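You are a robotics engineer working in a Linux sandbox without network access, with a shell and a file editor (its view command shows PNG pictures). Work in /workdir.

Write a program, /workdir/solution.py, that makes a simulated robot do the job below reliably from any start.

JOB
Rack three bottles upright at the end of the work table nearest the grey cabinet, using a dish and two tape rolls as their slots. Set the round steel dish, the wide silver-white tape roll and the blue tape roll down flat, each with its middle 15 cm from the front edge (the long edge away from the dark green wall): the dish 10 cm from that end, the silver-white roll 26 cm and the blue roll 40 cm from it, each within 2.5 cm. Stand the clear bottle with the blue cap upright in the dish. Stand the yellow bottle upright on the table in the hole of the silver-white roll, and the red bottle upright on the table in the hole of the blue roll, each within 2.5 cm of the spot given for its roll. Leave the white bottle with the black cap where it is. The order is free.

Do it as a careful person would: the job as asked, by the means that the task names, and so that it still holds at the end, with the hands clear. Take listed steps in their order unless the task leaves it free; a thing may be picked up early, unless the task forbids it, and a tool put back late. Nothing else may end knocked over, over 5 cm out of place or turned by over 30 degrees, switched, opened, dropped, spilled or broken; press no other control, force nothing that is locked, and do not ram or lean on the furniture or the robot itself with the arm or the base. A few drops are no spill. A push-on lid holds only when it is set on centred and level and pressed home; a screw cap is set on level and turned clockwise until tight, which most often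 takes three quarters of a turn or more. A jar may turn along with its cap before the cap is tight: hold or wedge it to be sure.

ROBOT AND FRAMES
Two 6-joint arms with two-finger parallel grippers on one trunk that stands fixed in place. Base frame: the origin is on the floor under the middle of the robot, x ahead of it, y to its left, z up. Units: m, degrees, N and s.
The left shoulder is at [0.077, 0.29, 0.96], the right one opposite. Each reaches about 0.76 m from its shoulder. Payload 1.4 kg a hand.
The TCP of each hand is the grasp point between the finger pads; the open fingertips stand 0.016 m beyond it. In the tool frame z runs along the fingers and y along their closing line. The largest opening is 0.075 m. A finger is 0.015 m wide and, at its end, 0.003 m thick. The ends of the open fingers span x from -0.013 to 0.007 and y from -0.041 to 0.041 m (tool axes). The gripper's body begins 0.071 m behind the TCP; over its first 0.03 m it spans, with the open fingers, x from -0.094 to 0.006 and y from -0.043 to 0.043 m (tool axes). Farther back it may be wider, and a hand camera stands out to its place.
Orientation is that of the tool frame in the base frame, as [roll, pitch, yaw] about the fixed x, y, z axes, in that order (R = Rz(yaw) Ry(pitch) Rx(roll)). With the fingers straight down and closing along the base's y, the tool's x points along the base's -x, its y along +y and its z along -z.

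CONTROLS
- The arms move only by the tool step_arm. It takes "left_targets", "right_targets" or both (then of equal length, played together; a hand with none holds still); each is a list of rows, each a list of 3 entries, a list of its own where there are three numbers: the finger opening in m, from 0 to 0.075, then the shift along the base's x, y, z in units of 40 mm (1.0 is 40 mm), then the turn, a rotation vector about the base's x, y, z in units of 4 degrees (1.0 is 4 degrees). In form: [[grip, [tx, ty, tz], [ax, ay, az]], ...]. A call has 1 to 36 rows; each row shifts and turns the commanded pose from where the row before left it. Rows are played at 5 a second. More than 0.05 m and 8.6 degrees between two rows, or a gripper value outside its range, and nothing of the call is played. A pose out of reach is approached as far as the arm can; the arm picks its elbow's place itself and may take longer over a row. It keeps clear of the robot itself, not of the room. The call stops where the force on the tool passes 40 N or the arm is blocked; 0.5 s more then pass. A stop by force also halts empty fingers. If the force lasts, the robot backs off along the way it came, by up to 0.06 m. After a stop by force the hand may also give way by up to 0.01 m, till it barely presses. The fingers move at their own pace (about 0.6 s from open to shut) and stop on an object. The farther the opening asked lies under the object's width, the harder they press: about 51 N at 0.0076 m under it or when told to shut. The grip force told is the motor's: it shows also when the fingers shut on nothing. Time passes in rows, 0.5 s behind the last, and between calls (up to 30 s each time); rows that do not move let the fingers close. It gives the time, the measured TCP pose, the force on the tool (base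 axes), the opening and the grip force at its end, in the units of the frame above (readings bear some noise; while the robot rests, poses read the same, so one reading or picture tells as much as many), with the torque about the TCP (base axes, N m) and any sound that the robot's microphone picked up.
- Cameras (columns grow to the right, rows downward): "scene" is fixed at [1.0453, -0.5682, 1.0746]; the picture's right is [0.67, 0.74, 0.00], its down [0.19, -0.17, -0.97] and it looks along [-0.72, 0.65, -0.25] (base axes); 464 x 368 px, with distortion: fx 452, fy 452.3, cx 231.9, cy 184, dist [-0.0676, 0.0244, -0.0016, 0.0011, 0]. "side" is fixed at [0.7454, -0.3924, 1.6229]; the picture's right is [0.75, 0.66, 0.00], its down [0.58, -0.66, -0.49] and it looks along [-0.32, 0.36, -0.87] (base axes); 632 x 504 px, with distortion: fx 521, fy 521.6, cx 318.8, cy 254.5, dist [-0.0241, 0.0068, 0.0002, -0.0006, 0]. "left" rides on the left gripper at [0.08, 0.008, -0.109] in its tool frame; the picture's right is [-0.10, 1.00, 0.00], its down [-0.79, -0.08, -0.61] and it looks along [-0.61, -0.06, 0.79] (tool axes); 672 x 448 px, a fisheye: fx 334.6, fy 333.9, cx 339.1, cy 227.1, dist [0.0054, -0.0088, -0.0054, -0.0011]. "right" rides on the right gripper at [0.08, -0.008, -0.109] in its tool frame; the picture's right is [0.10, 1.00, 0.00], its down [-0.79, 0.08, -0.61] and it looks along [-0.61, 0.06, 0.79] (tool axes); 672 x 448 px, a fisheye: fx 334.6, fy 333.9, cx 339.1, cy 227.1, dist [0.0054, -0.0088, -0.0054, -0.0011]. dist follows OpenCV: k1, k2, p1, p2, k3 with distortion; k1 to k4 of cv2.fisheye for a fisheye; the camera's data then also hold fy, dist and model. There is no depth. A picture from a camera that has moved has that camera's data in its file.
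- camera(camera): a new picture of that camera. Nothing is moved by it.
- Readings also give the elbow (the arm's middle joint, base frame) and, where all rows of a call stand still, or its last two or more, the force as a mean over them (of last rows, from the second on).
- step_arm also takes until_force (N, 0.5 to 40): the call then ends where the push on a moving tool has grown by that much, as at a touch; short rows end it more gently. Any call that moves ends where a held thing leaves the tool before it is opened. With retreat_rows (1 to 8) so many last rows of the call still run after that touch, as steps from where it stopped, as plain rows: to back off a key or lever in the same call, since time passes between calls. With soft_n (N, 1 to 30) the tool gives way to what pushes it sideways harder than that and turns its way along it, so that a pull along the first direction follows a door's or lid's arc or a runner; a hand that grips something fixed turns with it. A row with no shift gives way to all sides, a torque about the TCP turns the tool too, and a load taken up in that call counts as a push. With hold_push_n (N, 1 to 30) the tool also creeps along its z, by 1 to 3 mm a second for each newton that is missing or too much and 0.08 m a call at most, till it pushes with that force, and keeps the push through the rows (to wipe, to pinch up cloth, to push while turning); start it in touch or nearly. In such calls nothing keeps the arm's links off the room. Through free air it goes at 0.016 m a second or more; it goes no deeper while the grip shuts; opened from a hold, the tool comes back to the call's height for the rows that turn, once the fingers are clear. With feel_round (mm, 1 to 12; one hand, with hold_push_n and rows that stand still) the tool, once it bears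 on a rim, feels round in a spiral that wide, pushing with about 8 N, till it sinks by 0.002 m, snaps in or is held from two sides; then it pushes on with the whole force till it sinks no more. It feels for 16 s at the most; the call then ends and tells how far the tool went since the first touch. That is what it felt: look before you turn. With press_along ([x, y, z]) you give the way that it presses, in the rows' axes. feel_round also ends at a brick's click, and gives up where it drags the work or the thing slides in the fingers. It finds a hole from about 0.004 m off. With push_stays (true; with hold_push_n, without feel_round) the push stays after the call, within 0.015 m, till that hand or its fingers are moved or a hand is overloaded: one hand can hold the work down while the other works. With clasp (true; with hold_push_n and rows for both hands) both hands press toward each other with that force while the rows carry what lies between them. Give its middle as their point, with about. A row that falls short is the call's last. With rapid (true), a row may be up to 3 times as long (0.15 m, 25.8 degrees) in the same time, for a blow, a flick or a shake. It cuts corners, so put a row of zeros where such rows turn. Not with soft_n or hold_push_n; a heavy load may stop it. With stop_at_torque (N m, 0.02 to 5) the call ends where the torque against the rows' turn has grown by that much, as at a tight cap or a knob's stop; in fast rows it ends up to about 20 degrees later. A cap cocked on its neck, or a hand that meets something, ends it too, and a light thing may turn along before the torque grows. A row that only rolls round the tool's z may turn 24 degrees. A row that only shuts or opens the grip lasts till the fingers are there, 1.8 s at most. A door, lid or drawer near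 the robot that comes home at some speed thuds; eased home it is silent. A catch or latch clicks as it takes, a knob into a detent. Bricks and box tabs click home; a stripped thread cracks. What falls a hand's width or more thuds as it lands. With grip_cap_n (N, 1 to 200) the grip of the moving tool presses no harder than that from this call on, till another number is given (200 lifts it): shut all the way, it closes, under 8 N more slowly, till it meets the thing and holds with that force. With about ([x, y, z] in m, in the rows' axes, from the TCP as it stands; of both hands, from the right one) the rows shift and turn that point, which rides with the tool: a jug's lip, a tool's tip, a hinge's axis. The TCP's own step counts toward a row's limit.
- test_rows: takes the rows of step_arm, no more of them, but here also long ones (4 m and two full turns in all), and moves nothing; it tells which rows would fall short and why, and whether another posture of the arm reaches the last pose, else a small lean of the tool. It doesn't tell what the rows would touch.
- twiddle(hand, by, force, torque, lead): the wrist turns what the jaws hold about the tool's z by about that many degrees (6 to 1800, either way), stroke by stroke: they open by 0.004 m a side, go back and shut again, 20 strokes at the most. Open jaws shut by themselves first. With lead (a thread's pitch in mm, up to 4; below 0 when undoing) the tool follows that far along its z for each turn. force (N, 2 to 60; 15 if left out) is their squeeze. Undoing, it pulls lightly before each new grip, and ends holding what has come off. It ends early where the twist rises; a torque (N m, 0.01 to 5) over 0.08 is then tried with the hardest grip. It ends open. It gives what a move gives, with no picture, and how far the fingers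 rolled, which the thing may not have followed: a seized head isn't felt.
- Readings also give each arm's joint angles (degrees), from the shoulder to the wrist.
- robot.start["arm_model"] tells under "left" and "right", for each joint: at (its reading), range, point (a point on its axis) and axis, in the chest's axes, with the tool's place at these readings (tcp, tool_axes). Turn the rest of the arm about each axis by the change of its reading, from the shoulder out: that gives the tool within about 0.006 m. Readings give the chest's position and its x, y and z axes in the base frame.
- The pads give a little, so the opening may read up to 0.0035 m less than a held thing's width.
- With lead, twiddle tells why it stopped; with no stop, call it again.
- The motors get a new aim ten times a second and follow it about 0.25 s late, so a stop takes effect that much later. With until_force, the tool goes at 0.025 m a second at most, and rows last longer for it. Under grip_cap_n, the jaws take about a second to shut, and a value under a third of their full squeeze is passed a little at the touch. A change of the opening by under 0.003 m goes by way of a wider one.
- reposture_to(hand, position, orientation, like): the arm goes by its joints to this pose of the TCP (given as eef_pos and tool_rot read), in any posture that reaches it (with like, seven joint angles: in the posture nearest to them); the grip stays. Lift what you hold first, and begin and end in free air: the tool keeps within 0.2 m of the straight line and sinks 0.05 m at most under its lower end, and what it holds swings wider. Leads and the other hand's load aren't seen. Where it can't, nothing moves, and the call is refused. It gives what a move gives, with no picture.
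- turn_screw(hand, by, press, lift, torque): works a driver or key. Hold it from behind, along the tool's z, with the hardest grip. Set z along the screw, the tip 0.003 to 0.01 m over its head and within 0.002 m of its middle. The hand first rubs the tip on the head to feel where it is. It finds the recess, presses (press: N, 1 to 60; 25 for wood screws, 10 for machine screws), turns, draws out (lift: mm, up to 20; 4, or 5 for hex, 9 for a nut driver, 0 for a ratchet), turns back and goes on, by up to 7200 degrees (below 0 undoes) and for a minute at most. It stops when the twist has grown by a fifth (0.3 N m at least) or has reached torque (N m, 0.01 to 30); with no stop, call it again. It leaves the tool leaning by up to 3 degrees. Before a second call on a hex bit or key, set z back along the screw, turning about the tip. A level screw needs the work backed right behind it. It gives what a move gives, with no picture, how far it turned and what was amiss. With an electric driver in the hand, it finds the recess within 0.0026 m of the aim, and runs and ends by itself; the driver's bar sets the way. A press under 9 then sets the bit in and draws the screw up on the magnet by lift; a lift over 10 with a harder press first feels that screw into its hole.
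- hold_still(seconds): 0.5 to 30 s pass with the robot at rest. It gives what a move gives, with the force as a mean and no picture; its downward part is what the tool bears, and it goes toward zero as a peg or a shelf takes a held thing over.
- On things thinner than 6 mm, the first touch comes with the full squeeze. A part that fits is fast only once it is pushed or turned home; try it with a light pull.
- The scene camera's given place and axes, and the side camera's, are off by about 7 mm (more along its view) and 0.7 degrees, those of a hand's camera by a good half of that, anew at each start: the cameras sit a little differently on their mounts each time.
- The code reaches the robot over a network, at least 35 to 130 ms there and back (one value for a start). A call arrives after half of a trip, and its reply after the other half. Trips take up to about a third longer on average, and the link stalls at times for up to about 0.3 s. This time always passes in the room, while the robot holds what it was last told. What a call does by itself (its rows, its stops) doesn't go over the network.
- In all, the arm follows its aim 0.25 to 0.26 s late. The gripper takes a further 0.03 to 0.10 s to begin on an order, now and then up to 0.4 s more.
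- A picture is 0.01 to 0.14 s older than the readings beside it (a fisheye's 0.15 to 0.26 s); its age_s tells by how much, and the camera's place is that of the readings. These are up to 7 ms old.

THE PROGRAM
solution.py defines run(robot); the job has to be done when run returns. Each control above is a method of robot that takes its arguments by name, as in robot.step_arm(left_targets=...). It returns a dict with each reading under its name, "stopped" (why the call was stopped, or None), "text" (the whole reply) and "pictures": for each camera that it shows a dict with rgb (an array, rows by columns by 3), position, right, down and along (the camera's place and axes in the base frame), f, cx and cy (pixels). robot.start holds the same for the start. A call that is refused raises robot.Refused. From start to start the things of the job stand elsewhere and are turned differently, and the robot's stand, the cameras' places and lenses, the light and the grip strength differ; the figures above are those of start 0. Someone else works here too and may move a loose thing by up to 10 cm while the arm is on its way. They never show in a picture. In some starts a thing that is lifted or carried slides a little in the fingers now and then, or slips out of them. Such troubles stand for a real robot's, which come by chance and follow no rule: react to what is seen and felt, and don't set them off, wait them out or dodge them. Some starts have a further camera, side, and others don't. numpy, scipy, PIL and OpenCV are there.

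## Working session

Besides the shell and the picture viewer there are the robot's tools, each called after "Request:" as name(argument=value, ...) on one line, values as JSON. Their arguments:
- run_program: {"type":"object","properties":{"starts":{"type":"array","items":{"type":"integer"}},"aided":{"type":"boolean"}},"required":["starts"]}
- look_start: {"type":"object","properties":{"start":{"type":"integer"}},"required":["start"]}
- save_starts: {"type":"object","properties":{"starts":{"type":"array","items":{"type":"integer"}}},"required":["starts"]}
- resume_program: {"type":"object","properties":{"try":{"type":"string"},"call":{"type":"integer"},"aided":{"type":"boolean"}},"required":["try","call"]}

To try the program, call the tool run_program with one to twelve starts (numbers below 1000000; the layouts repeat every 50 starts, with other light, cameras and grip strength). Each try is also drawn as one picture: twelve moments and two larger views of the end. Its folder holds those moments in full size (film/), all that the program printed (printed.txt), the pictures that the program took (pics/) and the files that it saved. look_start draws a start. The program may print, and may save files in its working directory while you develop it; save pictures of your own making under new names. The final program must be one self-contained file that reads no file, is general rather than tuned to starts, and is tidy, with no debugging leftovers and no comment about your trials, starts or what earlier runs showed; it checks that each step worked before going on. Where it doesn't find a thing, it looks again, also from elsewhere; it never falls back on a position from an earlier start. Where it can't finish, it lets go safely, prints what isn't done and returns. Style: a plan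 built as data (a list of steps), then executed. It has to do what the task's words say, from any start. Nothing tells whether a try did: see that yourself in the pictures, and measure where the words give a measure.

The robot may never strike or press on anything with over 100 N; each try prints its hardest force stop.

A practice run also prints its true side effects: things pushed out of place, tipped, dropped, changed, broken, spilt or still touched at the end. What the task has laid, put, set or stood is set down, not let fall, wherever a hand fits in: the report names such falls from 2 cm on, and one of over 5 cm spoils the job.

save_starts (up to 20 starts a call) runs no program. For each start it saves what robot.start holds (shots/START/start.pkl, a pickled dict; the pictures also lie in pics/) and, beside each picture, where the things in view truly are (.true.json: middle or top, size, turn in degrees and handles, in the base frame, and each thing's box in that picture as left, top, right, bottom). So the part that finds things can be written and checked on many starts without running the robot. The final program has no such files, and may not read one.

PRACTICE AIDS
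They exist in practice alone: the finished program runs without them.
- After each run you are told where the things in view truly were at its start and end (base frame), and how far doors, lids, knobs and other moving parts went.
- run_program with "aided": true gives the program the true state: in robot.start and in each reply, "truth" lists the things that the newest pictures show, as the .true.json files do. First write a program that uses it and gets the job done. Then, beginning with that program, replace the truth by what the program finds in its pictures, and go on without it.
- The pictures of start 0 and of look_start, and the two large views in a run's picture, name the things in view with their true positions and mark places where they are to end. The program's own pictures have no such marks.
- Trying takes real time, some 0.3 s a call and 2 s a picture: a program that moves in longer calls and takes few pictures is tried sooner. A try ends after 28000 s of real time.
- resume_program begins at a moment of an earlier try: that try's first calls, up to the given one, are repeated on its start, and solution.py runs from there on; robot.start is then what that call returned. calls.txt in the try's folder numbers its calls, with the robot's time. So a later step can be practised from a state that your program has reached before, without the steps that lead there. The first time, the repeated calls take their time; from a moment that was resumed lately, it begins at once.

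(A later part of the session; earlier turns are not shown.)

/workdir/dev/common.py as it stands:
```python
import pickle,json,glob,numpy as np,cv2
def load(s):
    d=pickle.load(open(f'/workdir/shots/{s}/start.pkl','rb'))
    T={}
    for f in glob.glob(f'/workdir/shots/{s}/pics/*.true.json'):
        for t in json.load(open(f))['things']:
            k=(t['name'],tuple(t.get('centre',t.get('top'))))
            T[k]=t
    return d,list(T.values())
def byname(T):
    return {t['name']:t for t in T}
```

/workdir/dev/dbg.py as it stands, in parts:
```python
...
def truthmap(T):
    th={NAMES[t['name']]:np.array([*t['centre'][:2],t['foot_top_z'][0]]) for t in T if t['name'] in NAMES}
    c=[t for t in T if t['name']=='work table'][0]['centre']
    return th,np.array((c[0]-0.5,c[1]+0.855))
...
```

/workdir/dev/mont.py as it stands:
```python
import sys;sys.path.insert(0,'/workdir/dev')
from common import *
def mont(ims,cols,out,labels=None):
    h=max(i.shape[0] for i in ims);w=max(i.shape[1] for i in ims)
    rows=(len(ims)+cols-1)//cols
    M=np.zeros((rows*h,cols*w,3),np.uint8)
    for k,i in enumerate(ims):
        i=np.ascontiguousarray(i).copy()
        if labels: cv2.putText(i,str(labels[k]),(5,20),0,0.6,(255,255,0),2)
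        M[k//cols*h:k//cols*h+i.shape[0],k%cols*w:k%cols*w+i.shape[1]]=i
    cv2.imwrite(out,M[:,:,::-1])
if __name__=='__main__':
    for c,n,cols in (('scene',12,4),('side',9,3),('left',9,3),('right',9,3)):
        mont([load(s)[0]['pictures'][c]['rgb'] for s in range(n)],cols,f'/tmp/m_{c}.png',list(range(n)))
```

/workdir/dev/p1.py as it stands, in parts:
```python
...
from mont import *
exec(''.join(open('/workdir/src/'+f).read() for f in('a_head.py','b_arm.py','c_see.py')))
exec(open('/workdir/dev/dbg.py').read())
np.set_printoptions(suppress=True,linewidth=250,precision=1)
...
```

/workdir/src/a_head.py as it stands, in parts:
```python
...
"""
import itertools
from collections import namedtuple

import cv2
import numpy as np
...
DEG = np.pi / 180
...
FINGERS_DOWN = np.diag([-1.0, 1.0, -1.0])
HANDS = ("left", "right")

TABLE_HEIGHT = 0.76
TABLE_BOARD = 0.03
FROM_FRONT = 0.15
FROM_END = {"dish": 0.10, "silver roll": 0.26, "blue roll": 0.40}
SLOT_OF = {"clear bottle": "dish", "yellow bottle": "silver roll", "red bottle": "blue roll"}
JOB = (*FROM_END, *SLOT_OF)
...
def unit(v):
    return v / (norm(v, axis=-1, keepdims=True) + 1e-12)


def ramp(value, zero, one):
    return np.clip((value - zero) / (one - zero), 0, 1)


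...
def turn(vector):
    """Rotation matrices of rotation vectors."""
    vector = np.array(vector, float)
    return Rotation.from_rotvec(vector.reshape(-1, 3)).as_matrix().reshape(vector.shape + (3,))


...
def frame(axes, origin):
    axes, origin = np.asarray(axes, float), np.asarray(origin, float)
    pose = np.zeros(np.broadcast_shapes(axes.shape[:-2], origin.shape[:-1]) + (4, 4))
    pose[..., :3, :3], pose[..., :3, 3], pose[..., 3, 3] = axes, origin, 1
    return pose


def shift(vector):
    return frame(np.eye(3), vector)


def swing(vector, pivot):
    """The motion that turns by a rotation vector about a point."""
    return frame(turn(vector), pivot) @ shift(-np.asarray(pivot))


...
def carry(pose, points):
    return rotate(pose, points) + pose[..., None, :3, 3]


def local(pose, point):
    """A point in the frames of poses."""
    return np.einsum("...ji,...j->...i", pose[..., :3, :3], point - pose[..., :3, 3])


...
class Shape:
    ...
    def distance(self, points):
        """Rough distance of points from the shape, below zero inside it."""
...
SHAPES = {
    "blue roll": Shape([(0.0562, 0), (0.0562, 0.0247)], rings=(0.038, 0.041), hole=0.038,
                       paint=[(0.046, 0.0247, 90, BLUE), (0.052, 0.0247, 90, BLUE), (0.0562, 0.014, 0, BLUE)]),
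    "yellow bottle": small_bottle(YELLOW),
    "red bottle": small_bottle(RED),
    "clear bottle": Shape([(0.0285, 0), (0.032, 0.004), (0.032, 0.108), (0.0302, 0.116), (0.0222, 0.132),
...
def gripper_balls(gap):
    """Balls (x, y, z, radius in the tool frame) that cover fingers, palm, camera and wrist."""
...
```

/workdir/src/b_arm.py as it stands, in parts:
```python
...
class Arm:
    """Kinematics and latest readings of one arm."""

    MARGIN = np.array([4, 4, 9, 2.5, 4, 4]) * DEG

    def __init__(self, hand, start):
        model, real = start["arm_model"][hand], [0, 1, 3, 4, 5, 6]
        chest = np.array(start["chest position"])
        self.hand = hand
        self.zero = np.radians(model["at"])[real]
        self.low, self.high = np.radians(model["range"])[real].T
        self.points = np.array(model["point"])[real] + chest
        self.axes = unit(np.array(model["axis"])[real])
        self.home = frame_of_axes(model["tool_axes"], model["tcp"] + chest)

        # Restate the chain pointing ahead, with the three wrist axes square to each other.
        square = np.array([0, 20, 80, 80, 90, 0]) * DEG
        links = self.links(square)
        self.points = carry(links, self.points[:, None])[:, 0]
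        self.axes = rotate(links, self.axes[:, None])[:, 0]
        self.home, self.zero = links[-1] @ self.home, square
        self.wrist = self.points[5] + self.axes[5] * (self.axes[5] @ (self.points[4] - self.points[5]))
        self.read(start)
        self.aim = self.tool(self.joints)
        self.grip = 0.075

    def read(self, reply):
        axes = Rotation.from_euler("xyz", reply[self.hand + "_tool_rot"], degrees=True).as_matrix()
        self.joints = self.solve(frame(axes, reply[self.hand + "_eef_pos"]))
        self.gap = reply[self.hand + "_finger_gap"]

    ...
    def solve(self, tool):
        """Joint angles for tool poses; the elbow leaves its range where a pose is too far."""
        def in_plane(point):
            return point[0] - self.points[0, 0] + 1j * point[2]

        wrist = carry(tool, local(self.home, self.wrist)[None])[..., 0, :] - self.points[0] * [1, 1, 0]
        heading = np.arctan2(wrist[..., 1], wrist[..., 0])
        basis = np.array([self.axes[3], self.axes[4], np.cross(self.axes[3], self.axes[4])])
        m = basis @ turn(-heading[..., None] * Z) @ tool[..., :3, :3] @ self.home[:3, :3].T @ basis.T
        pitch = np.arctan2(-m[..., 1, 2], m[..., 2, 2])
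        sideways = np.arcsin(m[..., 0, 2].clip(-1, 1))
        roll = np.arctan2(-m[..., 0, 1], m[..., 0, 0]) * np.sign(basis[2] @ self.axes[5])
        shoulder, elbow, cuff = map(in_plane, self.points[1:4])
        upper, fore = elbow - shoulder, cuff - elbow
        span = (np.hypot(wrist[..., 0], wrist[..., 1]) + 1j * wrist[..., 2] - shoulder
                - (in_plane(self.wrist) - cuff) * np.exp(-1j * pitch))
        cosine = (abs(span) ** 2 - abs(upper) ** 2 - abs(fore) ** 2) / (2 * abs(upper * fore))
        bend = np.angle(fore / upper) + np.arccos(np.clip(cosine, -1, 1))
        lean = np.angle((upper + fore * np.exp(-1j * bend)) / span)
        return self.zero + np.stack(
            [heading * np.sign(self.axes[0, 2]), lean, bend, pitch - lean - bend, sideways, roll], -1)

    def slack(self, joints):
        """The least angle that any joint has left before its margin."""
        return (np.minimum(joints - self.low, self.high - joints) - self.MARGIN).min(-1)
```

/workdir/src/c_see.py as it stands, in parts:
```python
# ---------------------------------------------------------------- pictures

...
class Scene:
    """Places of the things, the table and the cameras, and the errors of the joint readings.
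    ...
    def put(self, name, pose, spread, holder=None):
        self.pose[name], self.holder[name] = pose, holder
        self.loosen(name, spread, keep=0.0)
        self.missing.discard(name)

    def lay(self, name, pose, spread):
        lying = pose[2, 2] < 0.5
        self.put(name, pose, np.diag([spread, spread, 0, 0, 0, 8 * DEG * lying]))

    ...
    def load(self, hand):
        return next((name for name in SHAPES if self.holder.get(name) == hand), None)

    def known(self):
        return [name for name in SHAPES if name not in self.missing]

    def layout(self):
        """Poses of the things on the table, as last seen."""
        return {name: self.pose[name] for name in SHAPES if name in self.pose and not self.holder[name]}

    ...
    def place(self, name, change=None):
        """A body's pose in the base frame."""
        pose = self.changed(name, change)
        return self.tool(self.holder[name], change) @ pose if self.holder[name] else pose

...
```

```bash
cd /workdir; python3 - <<'E'
import re
s=open('src/b_arm.py').read()
s=s.replace("""        self.read(start)
        self.aim = self.tool(self.joints)
        self.grip = 0.075
""","""        self.bias = np.zeros(6)    # true joint angles less their readings
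        self.grip = WIDE_OPEN
        self.read(start)
""")
s=s.replace("""        return (np.minimum(joints - self.low, self.high - joints) - self.MARGIN).min(-1)
""","""        joints = joints - self.bias
        return (np.minimum(joints - self.low, self.high - joints) - self.MARGIN).min(-1)

    def reach(self, tool):
        \"\"\"Joint angles for tool poses, leaned outward about the grasp point as far as the arm needs.\"\"\"
        outward = unit(np.cross(tool[..., :3, 3] - self.points[0], Z))
        low, high = self.low + self.bias + self.MARGIN / 2, self.high + self.bias - self.MARGIN / 2
        for _ in range(16):
            joints = self.solve(tool)
            lean = np.maximum(0.5 * (joints[..., 3] - high[3]), low[2] - joints[..., 2]).clip(0, 8 * DEG)
            if lean.max() < 0.1 * DEG:
                break
            tool = swing(lean[..., None] * outward, tool[..., :3, 3]) @ tool
        return joints
""")
open('src/b_arm.py','w').write(s)
s=open('src/a_head.py').read()
s=s.replace("""HANDS = ("left", "right")
""","""HANDS = ("left", "right")
WIDE_OPEN = 0.075
""").replace("import itertools\nfrom collections import namedtuple\n","import itertools\nfrom collections import namedtuple\nfrom functools import cache\n")
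open('src/a_head.py','w').write(s)
E
cat > src/d_plan.py <<'E'


# ---------------------------------------------------------------- grasps

# A hold, in the thing's frame: distance from its axis, height of the grasp point, height at which
# the tapering pads are centred, lean of the wall in degrees, opening before, width held, and cost.
Hold = namedtuple("Hold", "radius height level lean opening width cost")
Grasp = namedtuple("Grasp", "tool opening width cost")

SMALL_BOTTLE_HOLDS = [Hold(0, 0.088, 0.088, 0, WIDE_OPEN, 0.044, 0), Hold(0, 0.128, 0.123, 0, 0.054, 0.024, 0.3)]
HOLDS = {
    "dish": [Hold(0.073, 0.041, 0.041, 22, 0.036, 0.003, 0)],
    "silver roll": [Hold(0.046, 0.037, 0.048, 0, 0.055, 0.022, 0)],
    "blue roll": [Hold(0.046, 0.022, 0.025, 0, 0.052, 0.020, 0)],
    "clear bottle": [Hold(0, 0.165, 0.163, 0, 0.066, 0.030, 0)],
    "yellow bottle": SMALL_BOTTLE_HOLDS,
    "red bottle": SMALL_BOTTLE_HOLDS,
}
SPINS = frame(turn(np.arange(0, 360, 15)[:, None] * DEG * Z), np.zeros(3))
LIFT = 0.05
LEAST_CLEARANCE = 0.006


def grasps_of(hold):
    for pitch, side in itertools.product((0, 10, 20, 30, 40), (1, -1) if hold.radius else (1,)):
        pad_middle = 0.0065 + (hold.level - hold.height) * np.tan((17.5 - pitch) * DEG)
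        axes = turn(-side * hold.lean * DEG * X) @ turn(-pitch * DEG * Y) @ FINGERS_DOWN
        yield Grasp(frame(axes, (-pad_middle, side * hold.radius, hold.height)), hold.opening, hold.width,
                    hold.cost + 0.3 * ((pitch - 10) / 30) ** 2)


GRASPS = {name: [grasp for hold in holds for grasp in grasps_of(hold)] for name, holds in HOLDS.items()}


def strain(arm, tools):
    """Cost of the postures that reach tool poses and lift from them; infinite out of reach."""
    joints = arm.solve(np.array([tools, shift(LIFT * Z) @ tools]))
    slack = arm.slack(joints).min(0)
    twist = 0.04 * joints[0, ..., 5] ** 2 + 0.3 * (joints[0, ..., 4] - 90 * DEG) ** 2
    return np.where(slack > 0, 0.2 * ramp(slack, 8 * DEG, 0) + twist, np.inf)


def clearance(tools, balls, layout):
    """The least distance between balls that ride on the tool and the things of a layout."""
    least = np.ones(tools.shape[:-2])
    for name, pose in layout.items():
        distances = SHAPES[name].distance(carry(inv(pose) @ tools, balls[..., :3])) - balls[..., 3]
        least = np.minimum(least, distances.min(-1))
    return least


def tightness(room):
    return np.where(room > LEAST_CLEARANCE, 1.5 * ramp(room, 0.03, 0) ** 2, np.inf)


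def straying(tools, balls, table):
    """Cost of coming near the robot's trunk, or low over the back of the table, where tools lie."""
    points, radii = carry(tools, balls[..., :3]), balls[..., 3]
    across, _, height = np.moveaxis(local(table, points), -1, 0)
    room = np.minimum(np.maximum(0.28 - across, height - 0.04), points[..., 0] - 0.14) - radii
    return ramp(room.min(-1), 0.015, -0.03)


# ---------------------------------------------------------------- the plan

Step = namedtuple("Step", "thing hand spot")    # spot: distances from the front edge and from the end

SPARE_SPOTS = list(itertools.product((0.09, 0.13, 0.17, 0.2), np.arange(0.26, 0.8, 0.04).round(2).tolist()))
TOLERANCE = 0.016


def goal_of(name):
    return FROM_FRONT, FROM_END[SLOT_OF.get(name, name)]


def spot_of(scene, name):
    across, off_end, _ = local(scene.pose["table"], scene.place(name)[:3, 3])
    return across, -off_end


def pose_at(scene, name, spot):
    floor = SHAPES[SLOT_OF[name]].floor if name in SLOT_OF and spot == goal_of(name) else 0
    return scene.pose["table"] @ shift((spot[0], -spot[1], floor))


def unfinished(spots, tolerance=TOLERANCE):
    """The things of the job that are not yet where they belong."""
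    def home(name):
        return name in spots and norm(np.subtract(spots[name], goal_of(name))) < tolerance

    return [name for name in JOB if not (home(name) and home(SLOT_OF.get(name, name)))]


def vacant(name, spot, spots):
    """Whether a thing fits at a spot among the others."""
    slot = SLOT_OF.get(name) if spot == goal_of(name) else None
    return slot not in unfinished(spots) and all(
        norm(np.subtract(spot, at)) > SHAPES[name].radius + SHAPES[other].radius + LEAST_CLEARANCE
        for other, at in spots.items() if other not in (name, slot))


def make_plan(scene):
    """The cheapest list of steps that finishes the job, or as much of it as can be done."""
    present = {name: spot_of(scene, name) for name in scene.layout()}

    def pose(name, spot):
        return scene.pose[name] if spot == present[name] else pose_at(scene, name, spot)

    @cache
    def hands_at(name, spot):
        return (np.array([pose(name, spot) @ SPINS @ grasp.tool for grasp in GRASPS[name]]),
                np.array([[gripper_balls(grasp.opening)] for grasp in GRASPS[name]]))

    @cache
    def effort(hand, name, spot):
        tools, balls = hands_at(name, spot)
        return strain(scene.arms[hand], tools) + straying(tools, balls, scene.pose["table"])

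    @cache
    def room(name, spot, other, at):
        return clearance(*hands_at(name, spot), {other: pose(other, at)})

    def handling(hand, name, spot, spots):
        """Cost of each grasp and spin for having the thing in the hand at this spot."""
        costs = effort(hand, name, spot)
        if costs.min() < np.inf and len(spots) > 1:
            costs = costs + tightness(np.min([room(name, spot, *item) for item in spots.items() if item[0] != name], 0))
        return costs

    def single(name, spot, spots):
        for hand in HANDS if vacant(name, spot, spots) else ():
            placing = handling(hand, name, spot, spots).min(1) + [grasp.cost for grasp in GRASPS[name]]
            costs = handling(hand, name, spots[name], spots) + placing[:, None]
            kind, spin = np.unravel_index(costs.argmin(), costs.shape)
            if costs.min() < np.inf:
                grasp = GRASPS[name][kind]
                yield 1 + costs.min(), [Step(name, hand, grasp._replace(tool=SPINS[spin] @ grasp.tool), spot)]

    def deliveries(name, spots):
        """Ways to the goal: in one go, or else by a spare spot where either hand takes it up anew."""
        ways = list(single(name, goal_of(name), spots))
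        if vacant(name, goal_of(name), spots) and all(cost > 2 for cost, _ in ways):
            ways += [(cost + more, first + second) for spot in SPARE_SPOTS
                     for cost, first in single(name, spot, spots)
                     for more, second in single(name, goal_of(name), {**spots, name: spot})]
        return ways

    def asides(name, spots):
        goals = {slot: goal_of(slot) for slot in FROM_END}
        return [way for spot in SPARE_SPOTS if vacant(name, spot, goals) for way in single(name, spot, spots)]

    def burdened(name, spots):
        return any(0 < norm(np.subtract(at, spots[name])) + 1e-9 < SHAPES[name].hole
                   for other, at in spots.items() if other != name)

    @cache
    def finish(layout, detours):
        spots = dict(layout)
        movable = [name for name in JOB if name in scene.known() and not burdened(name, spots)]
        choices = [deliveries(name, spots) for name in unfinished(spots) if name in movable]
        if detours and set(unfinished(spots)) & set(scene.known()) and not any(choices):
            choices, detours = [asides(name, spots) for name in movable], detours - 1
        plans = [(20 * len(unfinished(spots)), [])]
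        for cost, steps in (min(ways, key=lambda way: way[0]) for ways in choices if ways):
            more, rest = finish(tuple({**spots, steps[-1].thing: steps[-1].spot}.items()), detours)
            plans.append((cost + more, steps + rest))
        return min(plans, key=lambda plan: plan[0])

    return finish(tuple(present.items()), 2)[1]
E
sed -i 's/Step = namedtuple("Step", "thing hand spot") /Step = namedtuple("Step", "thing hand grasp spot") /' src/d_plan.py
cat > dev/p2.py <<'E'
import sys,time;sys.path.insert(0,'/workdir/dev')
from mont import *
exec(''.join(open('/workdir/src/'+f).read() for f in('a_head.py','b_arm.py','c_see.py','d_plan.py')))
exec(open('/workdir/dev/dbg.py').read())
np.set_printoptions(suppress=True,linewidth=250,precision=1)
for s in eval(sys.argv[1]):
    S,T=load(s);th,tb=truthmap(T);t=time.time()
    arms={h:Arm(h,S) for h in HANDS};sc=Scene(arms,S['pictures'])
    for n,p in th.items(): sc.lay(n,shift(p),0.01)
    sc.put('table',shift([*tb,0.76]),np.eye(6))
    P=make_plan(sc)
    def d(st):
        R=st.grasp.tool[:3,:3]; return '%s/%s%s[p%d y%d o%d]'%(st.thing[:3],st.hand[0],'' if st.spot==goal_of(st.thing) else str(st.spot),np.degrees(np.arcsin(-R[2,0])),np.degrees(np.arctan2(-R[0,1],R[1,1])),st.grasp.opening*1e3)
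    print(s,'%.1fs'%(time.time()-t),len(P),' '.join(map(d,P)))
E
export OMP_NUM_THREADS=1 OPENBLAS_NUM_THREADS=1; python3 dev/p2.py "range(36)"
```

```text
0 0.1s 6 dis/l[p18 y15 o36] cle/l[p19 y-14 o66] sil/l[p10 y-59 o55] blu/r[p19 y0 o52] yel/l[p10 y-30 o75] red/l[p29 y-45 o75]
1 0.1s 6 dis/l[p9 y29 o36] cle/l[p19 y-30 o66] sil/l[p10 y-45 o55] blu/r[p10 y0 o52] yel/l[p10 y-45 o75] red/l[p19 y-59 o75]
2 0.1s 6 sil/r[p10 y-45 o55] yel/l[p0 y-45 o75] dis/l[p9 y0 o36] blu/r[p19 y0 o52] cle/l[p19 y-30 o66] red/l[p10 y-59 o75]
3 0.1s 6 dis/l[p9 y-15 o36] cle/l[p10 y-30 o66] sil/l[p10 y-59 o55] blu/r[p10 y0 o52] yel/l[p10 y-45 o75] red/r[p10 y29 o75]
4 0.1s 6 sil/l[p10 y-45 o55] yel/l[p10 y-30 o75] dis/l[p9 y0 o36] blu/r[p10 y0 o52] cle/l[p19 y-14 o66] red/l[p19 y-45 o75]
5 0.1s 6 dis/l[p9 y15 o36] cle/l[p19 y-30 o66] sil/l[p10 y-59 o55] blu/r[p10 y0 o52] yel/l[p10 y-45 o75] red/r[p19 y29 o75]
6 0.1s 6 sil/l[p10 y-59 o55] yel/l[p10 y-30 o75] dis/l[p9 y0 o36] blu/r[p19 y14 o52] cle/l[p19 y-14 o66] red/l[p10 y-45 o75]
7 0.1s 6 dis/l[p9 y15 o36] cle/l[p19 y-14 o66] sil/l[p10 y-59 o55] yel/l[p10 y-30 o75] blu/r[p10 y0 o52] red/l[p19 y-45 o75]
8 0.1s 6 dis/l[p9 y-15 o36] cle/l[p10 y-30 o66] blu/r[p19 y0 o52] red/l[p10 y-59 o75] sil/l[p19 y-90 o55] yel/l[p10 y-45 o75]
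9 0.1s 6 sil/l[p10 y-30 o55] yel/l[p10 y-45 o75] dis/l[p9 y0 o36] blu/r[p10 y0 o52] cle/l[p19 y-30 o66] red/l[p19 y-45 o75]
10 0.1s 6 dis/l[p9 y-30 o36] cle/l[p19 y-30 o66] sil/l[p10 y-59 o55] yel/l[p10 y-45 o75] blu/r[p10 y0 o52] red/l[p19 y-59 o75]
11 0.1s 6 dis/l[p9 y-45 o36] cle/l[p19 y-30 o66] sil/l[p10 y-59 o55] yel/l[p10 y-105 o75] blu/r[p19 y14 o52] red/l[p10 y-45 o75]
12 0.1s 6 dis/l[p18 y-15 o36] cle/l[p19 y-14 o66] sil/l[p10 y-59 o55] yel/l[p10 y-75 o75] blu/r[p10 y0 o52] red/l[p19 y-45 o75]
13 0.1s 6 dis/l[p27 y-15 o36] cle/l[p19 y-30 o66] sil/l[p10 y-75 o55] yel/l[p20 y-75 o75] blu/r[p10 y0 o52] red/r[p19 y14 o75]
14 0.1s 6 sil/l[p10 y-45 o55] yel/l[p10 y-75 o75] dis/l[p9 y0 o36] blu/r[p19 y0 o52] cle/l[p19 y-30 o66] red/l[p10 y-45 o75]
15 0.1s 6 dis/l[p0 y-15 o36] cle/l[p19 y-30 o66] sil/l[p10 y-59 o55] yel/l[p10 y-45 o75] blu/r[p10 y0 o52] red/l[p19 y-59 o75]
16 0.1s 6 sil/l[p10 y-30 o55] yel/l[p10 y-90 o75] dis/l[p9 y15 o36] blu/r[p19 y0 o52] cle/l[p19 y-14 o66] red/l[p19 y-45 o75]
17 0.1s 6 sil/l[p10 y-59 o55] yel/l[p10 y-30 o75] dis/l[p9 y15 o36] cle/l[p19 y-30 o66] blu/r[p19 y0 o52] red/l[p29 y-45 o75]
18 0.1s 6 dis/l[p27 y-15 o36] cle/l[p19 y-14 o66] sil/l[p10 y-59 o55] blu/r[p10 y0 o52] red/l[p19 y-45 o75] yel/l[p10 y-45 o75]
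19 0.1s 6 dis/l[p9 y-30 o36] cle/l[p19 y-14 o66] sil/l[p10 y-59 o55] yel/l[p10 y-45 o75] blu/r[p10 y0 o52] red/l[p19 y-45 o75]
20 0.1s 6 dis/l[p9 y15 o36] cle/l[p19 y-14 o66] sil/l[p10 y-59 o55] yel/l[p10 y-30 o75] blu/r[p19 y14 o52] red/l[p19 y-45 o75]
21 0.1s 6 sil/r[p10 y0 o55] yel/l[p10 y-75 o75] dis/l[p0 y0 o36] cle/l[p19 y-30 o66] blu/r[p19 y0 o52] red/l[p10 y-45 o75]
22 0.1s 6 sil/l[p10 y-30 o55] yel/l[p10 y-45 o75] dis/l[p9 y15 o36] blu/r[p19 y0 o52] cle/l[p19 y-30 o66] red/l[p29 y-45 o75]
23 0.1s 6 dis/l[p9 y0 o36] cle/l[p19 y-14 o66] sil/l[p10 y-75 o55] yel/l[p10 y-59 o75] blu/r[p10 y0 o52] red/r[p19 y29 o75]
24 0.1s 6 dis/l[p9 y-30 o36] cle/l[p19 y-30 o66] sil/l[p10 y-59 o55] yel/l[p19 y-59 o75] blu/r[p10 y0 o52] red/l[p19 y-45 o75]
25 0.1s 6 dis/l[p9 y-30 o36] cle/l[p10 y-30 o66] sil/r[p19 y14 o55] yel/l[p10 y-45 o75] blu/r[p10 y0 o52] red/l[p10 y-59 o75]
26 0.1s 6 sil/l[p19 y-30 o55] dis/l[p9 y-15 o36] blu/r[p19 y0 o52] cle/l[p10 y-30 o66] red/l[p10 y-75 o75] yel/l[p10 y-45 o75]
27 0.1s 6 sil/l[p10 y-59 o55] yel/l[p10 y-30 o75] dis/l[p18 y0 o36] blu/r[p19 y0 o52] cle/l[p19 y-14 o66] red/l[p19 y-45 o75]
28 0.1s 6 dis/l[p18 y-15 o36] cle/l[p19 y-30 o66] sil/l[p10 y-75 o55] yel/l[p10 y-15 o75] blu/r[p10 y0 o52] red/r[p19 y29 o75]
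29 0.1s 6 dis/l[p18 y0 o36] cle/l[p19 y-30 o66] sil/l[p10 y-59 o55] yel/l[p19 y-45 o75] blu/r[p10 y0 o52] red/r[p19 y14 o75]
30 0.1s 6 dis/l[p9 y-120 o36] cle/l[p10 y-30 o66] sil/l[p10 y-45 o55] blu/r[p10 y0 o52] yel/l[p10 y-45 o75] red/r[p10 y29 o75]
31 0.1s 6 dis/r[p9 y0 o36] cle/l[p10 y-30 o66] sil/r[p10 y15 o55] blu/r[p10 y0 o52] red/l[p10 y-59 o75] yel/l[p10 y-45 o75]
32 0.1s 6 dis/l[p9 y-30 o36] blu/r[p10 y0 o52] cle/l[p10 y-30 o66] sil/r[p10 y15 o55] red/l[p10 y-59 o75] yel/l[p10 y-59 o75]
33 0.1s 6 sil/r[p10 y-45 o55] yel/l[p10 y-45 o75] dis/l[p9 y0 o36] blu/r[p10 y0 o52] cle/l[p19 y-30 o66] red/l[p19 y-59 o75]
34 0.1s 6 dis/l[p18 y-15 o36] cle/l[p19 y-14 o66] sil/l[p10 y-45 o55] yel/l[p10 y-45 o75] blu/r[p10 y0 o52] red/l[p19 y-59 o75]
35 0.1s 6 dis/l[p9 y-30 o36] cle/l[p19 y-14 o66] sil/l[p10 y-59 o55] yel/l[p10 y-30 o75] blu/r[p19 y0 o52] red/l[p10 y-45 o75]
```

```bash
cd /workdir; export OMP_NUM_THREADS=1 OPENBLAS_NUM_THREADS=1; python3 - <<'E'
import sys,time;sys.path.insert(0,'/workdir/dev')
from mont import *
exec(''.join(open('/workdir/src/'+f).read() for f in('a_head.py','b_arm.py','c_see.py','d_plan.py')))
np.set_printoptions(suppress=True,linewidth=250,precision=3)
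S,T=load(0);a=Arm('left',S)
for p in (0,20,40):
  for x in np.arange(0.5,0.8,0.04):
    t=frame(turn(-p*DEG*Y)@FINGERS_DOWN,(x,0.3,0.82));q=a.solve(t);print(p,round(x,2),(q/DEG).round(1),a.tool(q)[:3,3],a.slack(q)/DEG)
E
```

```text
0 0.5 [-0.  55.3 60.  64.7 90.  -0. ] [0.5  0.3  0.82] 20.759983775482624
0 0.54 [-0.  73.6 24.4 82.  90.  -0. ] [0.54 0.3  0.82] 3.4739475608293637
0 0.58 [-0.  79.6 13.8 86.7 90.  -0. ] [0.544 0.3   0.813] -1.1589888813410787
0 0.62 [-0.  80.3 13.8 86.  90.  -0. ] [0.545 0.3   0.807] -0.4584200156623224
0 0.66 [-0.  80.9 13.8 85.3 90.  -0. ] [0.546 0.3   0.802] 0.1547545598810628
0 0.7 [-0.  81.4 13.8 84.8 90.  -0. ] [0.546 0.3   0.797] 0.6958104184542074
0 0.74 [-0.  81.9 13.8 84.3 90.  -0. ] [0.547 0.3   0.793] 1.1766826826674988
0 0.78 [-0.  82.3 13.8 83.9 90.  -0. ] [0.547 0.3   0.789] 1.60682616546447
20 0.5 [-0.  35.7 94.8 29.4 90.  -0. ] [0.5  0.3  0.82] 56.0509517420048
20 0.54 [-0.  44.  80.5 35.5 90.  -0. ] [0.54 0.3  0.82] 49.98591027141373
20 0.58 [-0.  53.8 62.5 43.6 90.  -0. ] [0.58 0.3  0.82] 41.877966324903795
20 0.62 [-0.  69.4 32.5 58.1 90.  -0. ] [0.62 0.3  0.82] 21.490800003323997
20 0.66 [-0.  79.4 13.8 66.8 90.  -0. ] [0.628 0.3   0.814] 2.781616841040943
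20 0.7 [-0.  80.1 13.8 66.1 90.  -0. ] [0.629 0.3   0.808] 2.781616841040943
20 0.74 [-0.  80.7 13.8 65.5 90.  -0. ] [0.63  0.3   0.802] 2.781616841040943
20 0.78 [-0.  81.3 13.8 64.9 90.  -0. ] [0.631 0.3   0.797] 2.781616841040943
40 0.5 [ -0.   24.8 120.6  -5.4  90.   -0. ] [0.5  0.3  0.82] 45.42271840760633
40 0.54 [ -0.   31.6 109.4  -1.   90.   -0. ] [0.54 0.3  0.82] 56.64705937876406
40 0.58 [-0.  38.8 97.   4.3 90.  -0. ] [0.58 0.3  0.82] 69.04278440834638
40 0.62 [-0.  46.6 82.8 10.6 90.  -0. ] [0.62 0.3  0.82] 67.3721928648629
40 0.66 [-0.  55.9 65.3 18.8 90.  -0. ] [0.66 0.3  0.82] 54.263560881076316
40 0.7 [-0.  69.8 38.2 32.  90.  -0. ] [0.7  0.3  0.82] 27.167696790967984
40 0.74 [-0.  82.4 13.8 43.9 90.  -0. ] [0.712 0.3   0.816] 2.781616841040943
40 0.78 [-0.  82.9 13.8 43.3 90.  -0. ] [0.713 0.3   0.812] 2.781616841040943
```

```bash
cd /workdir; export OMP_NUM_THREADS=1 OPENBLAS_NUM_THREADS=1; python3 - <<'E'
s=open('src/b_arm.py').read()
s=s.replace("MARGIN = np.array([4, 4, 9, 2.5, 4, 4]) * DEG","MARGIN = np.array([4, 4, 16, 3, 4, 5]) * DEG")
s=s.replace("""        self.bias = np.zeros(6) ""","""        self.low[2] = self.solve(frame(FINGERS_DOWN, 2 * X))[2]    # the stretched elbow
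        self.bias = np.zeros(6) """)
s=s.replace("the elbow leaves its range where a pose is too far","the elbow ends stretched where a pose is too far")
open('src/b_arm.py','w').write(s)
E
python3 dev/p2.py "range(36)"
```

```text
0 0.5s 7 dis/l[p18 y15 o36] cle/l[p19 y-14 o66] sil/r(0.09, 0.3)[p29 y59 o55] sil/l[p10 y-15 o55] yel/l[p10 y-30 o75] blu/r[p19 y0 o52] red/l[p29 y-45 o75]
1 0.3s 6 dis/l[p9 y29 o36] blu/r[p19 y0 o52] cle/l[p19 y-30 o66] red/l[p19 y-59 o75] sil/r[p40 y15 o55] yel/l[p10 y-15 o75]
2 0.2s 6 dis/l[p36 y-45 o36] blu/r[p19 y0 o52] cle/l[p19 y-30 o66] red/l[p10 y-59 o75] sil/l[p30 y-75 o55] yel/l[p10 y15 o75]
3 0.1s 6 dis/l[p9 y-15 o36] blu/r[p10 y0 o52] cle/l[p10 y-30 o66] red/r[p10 y29 o75] sil/r[p29 y15 o55] yel/l[p10 y-59 o75]
4 0.1s 6 sil/r[p40 y-15 o55] yel/l[p10 y-30 o75] dis/l[p9 y15 o36] blu/r[p10 y0 o52] cle/l[p19 y-14 o66] red/r[p19 y29 o75]
5 0.1s 6 dis/l[p9 y15 o36] blu/r[p19 y0 o52] cle/l[p19 y-30 o66] red/r[p19 y59 o75] sil/r[p40 y15 o55] yel/l[p10 y0 o75]
6 0.1s 6 sil/l[p29 y-59 o55] yel/l[p10 y-30 o75] dis/l[p9 y0 o36] blu/r[p19 y14 o52] cle/l[p19 y-14 o66] red/l[p10 y-45 o75]
7 0.2s 6 dis/l[p9 y15 o36] cle/l[p19 y-14 o66] sil/l[p40 y-59 o55] yel/l[p10 y-30 o75] blu/r[p29 y15 o52] red/l[p29 y-45 o75]
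8 0.1s 6 dis/l[p9 y-15 o36] cle/l[p10 y-30 o66] sil/l[p29 y-59 o55] yel/l[p10 y-15 o75] blu/r[p10 y0 o52] red/l[p10 y-59 o75]
9 0.4s 6 dis/l[p9 y15 o36] cle/l[p19 y-30 o66] sil/r[p40 y15 o55] yel/l[p10 y-45 o75] blu/r[p10 y0 o52] red/l[p19 y-45 o75]
10 0.1s 6 dis/l[p36 y-45 o36] cle/l[p19 y-30 o66] sil/r[p40 y-15 o55] yel/l[p10 y-45 o75] blu/r[p10 y15 o52] red/l[p19 y-59 o75]
11 0.1s 6 sil/l[p40 y-45 o55] yel/l[p20 y-75 o75] dis/l[p0 y-135 o36] cle/l[p19 y-30 o66] blu/r[p19 y14 o52] red/l[p10 y-45 o75]
12 0.1s 6 dis/l[p18 y-15 o36] cle/l[p19 y-14 o66] sil/r[p40 y15 o55] yel/l[p10 y-75 o75] blu/r[p10 y0 o52] red/l[p19 y-45 o75]
13 0.1s 6 dis/l[p27 y-15 o36] cle/l[p19 y-30 o66] sil/r[p29 y-30 o55] yel/l[p20 y-75 o75] blu/r[p10 y0 o52] red/r[p19 y14 o75]
14 0.1s 6 sil/l[p29 y-30 o55] yel/l[p10 y-75 o75] dis/l[p9 y0 o36] blu/r[p19 y0 o52] cle/l[p19 y-30 o66] red/l[p10 y-45 o75]
15 0.1s 6 dis/l[p9 y15 o36] cle/l[p19 y-30 o66] sil/r[p40 y29 o55] yel/l[p10 y-45 o75] blu/r[p10 y0 o52] red/l[p19 y-59 o75]
16 0.5s 7 sil/r(0.09, 0.34)[p19 y-30 o55] sil/l[p10 y-75 o55] yel/l[p10 y-90 o75] dis/l[p9 y15 o36] blu/r[p19 y0 o52] cle/l[p19 y-14 o66] red/l[p19 y-45 o75]
17 0.8s 7 sil/r(0.13, 0.38)[p29 y-30 o55] sil/l[p19 y-30 o55] yel/l[p19 y-45 o75] dis/l[p9 y-120 o36] cle/l[p19 y-30 o66] blu/r[p19 y14 o52] red/l[p29 y-45 o75]
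18 0.1s 6 dis/l[p27 y-15 o36] cle/l[p19 y-14 o66] sil/l[p40 y-59 o55] yel/l[p10 y-59 o75] blu/r[p29 y15 o52] red/l[p29 y-45 o75]
19 0.1s 6 dis/l[p36 y-45 o36] cle/l[p19 y-14 o66] sil/l[p40 y-75 o55] yel/l[p10 y-45 o75] blu/r[p10 y0 o52] red/r[p19 y29 o75]
20 0.2s 6 dis/l[p9 y15 o36] blu/r[p19 y0 o52] cle/l[p19 y-14 o66] red/l[p19 y-45 o75] sil/l[p30 y-75 o55] yel/l[p10 y-15 o75]
21 0.1s 6 dis/l[p0 y0 o36] cle/l[p19 y-30 o66] sil/l[p40 y-59 o55] yel/l[p10 y-75 o75] blu/r[p19 y0 o52] red/l[p10 y-45 o75]
22 0.5s 7 dis/l[p36 y-45 o36] cle/l[p19 y-30 o66] sil/r(0.17, 0.38)[p29 y-15 o55] sil/l[p19 y-30 o55] yel/l[p10 y-45 o75] blu/r[p19 y0 o52] red/l[p29 y-45 o75]
23 0.1s 6 dis/l[p18 y-15 o36] cle/l[p19 y-14 o66] sil/r[p40 y15 o55] yel/l[p10 y-59 o75] blu/r[p10 y0 o52] red/r[p19 y29 o75]
24 0.1s 6 dis/l[p36 y-45 o36] cle/l[p19 y-30 o66] sil/r[p40 y15 o55] yel/l[p19 y-59 o75] blu/r[p10 y0 o52] red/l[p19 y-45 o75]
25 0.1s 6 dis/l[p36 y-45 o36] cle/l[p10 y-30 o66] sil/r[p19 y14 o55] yel/l[p10 y-45 o75] blu/r[p10 y0 o52] red/r[p10 y29 o75]
26 0.1s 6 dis/l[p9 y-15 o36] cle/l[p10 y-30 o66] sil/l[p29 y-59 o55] blu/r[p19 y0 o52] red/l[p10 y-75 o75] yel/l[p10 y-45 o75]
27 0.4s 7 sil/r(0.17, 0.34)[p40 y15 o55] sil/l[p10 y15 o55] yel/l[p10 y-30 o75] dis/l[p27 y0 o36] blu/r[p19 y0 o52] cle/l[p19 y-14 o66] red/l[p19 y-45 o75]
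28 0.5s 6 dis/l[p18 y-15 o36] cle/l[p19 y-30 o66] sil/r[p40 y-15 o55] yel/l[p10 y-15 o75] blu/r[p10 y15 o52] red/r[p19 y29 o75]
29 0.1s 6 sil/r[p40 y-15 o55] yel/l[p19 y-45 o75] dis/l[p9 y29 o36] blu/r[p10 y-15 o52] cle/l[p19 y-30 o66] red/r[p29 y15 o75]
30 0.1s 6 dis/l[p9 y-120 o36] cle/l[p10 y-30 o66] sil/r[p29 y-30 o55] blu/r[p10 y0 o52] yel/l[p10 y-45 o75] red/r[p10 y29 o75]
31 0.1s 6 dis/l[p27 y-59 o36] cle/l[p10 y-30 o66] sil/r[p29 y15 o55] blu/r[p10 y0 o52] red/l[p10 y-59 o75] yel/l[p10 y-45 o75]
32 0.1s 6 dis/l[p9 y-15 o36] blu/r[p10 y0 o52] cle/l[p10 y-30 o66] sil/r[p29 y15 o55] red/l[p10 y-59 o75] yel/l[p10 y-59 o75]
33 0.1s 6 dis/l[p27 y-30 o36] blu/r[p19 y0 o52] cle/l[p19 y-30 o66] red/l[p19 y-59 o75] sil/r[p40 y15 o55] yel/l[p10 y-45 o75]
34 0.1s 6 dis/l[p18 y-15 o36] cle/l[p19 y-14 o66] blu/r[p10 y15 o52] red/r[p19 y29 o75] sil/r[p40 y15 o55] yel/l[p10 y-45 o75]
35 0.1s 6 dis/l[p0 y29 o36] cle/l[p19 y-14 o66] sil/l[p30 y-75 o55] yel/l[p10 y-30 o75] blu/r[p19 y0 o52] red/l[p10 y-45 o75]
```

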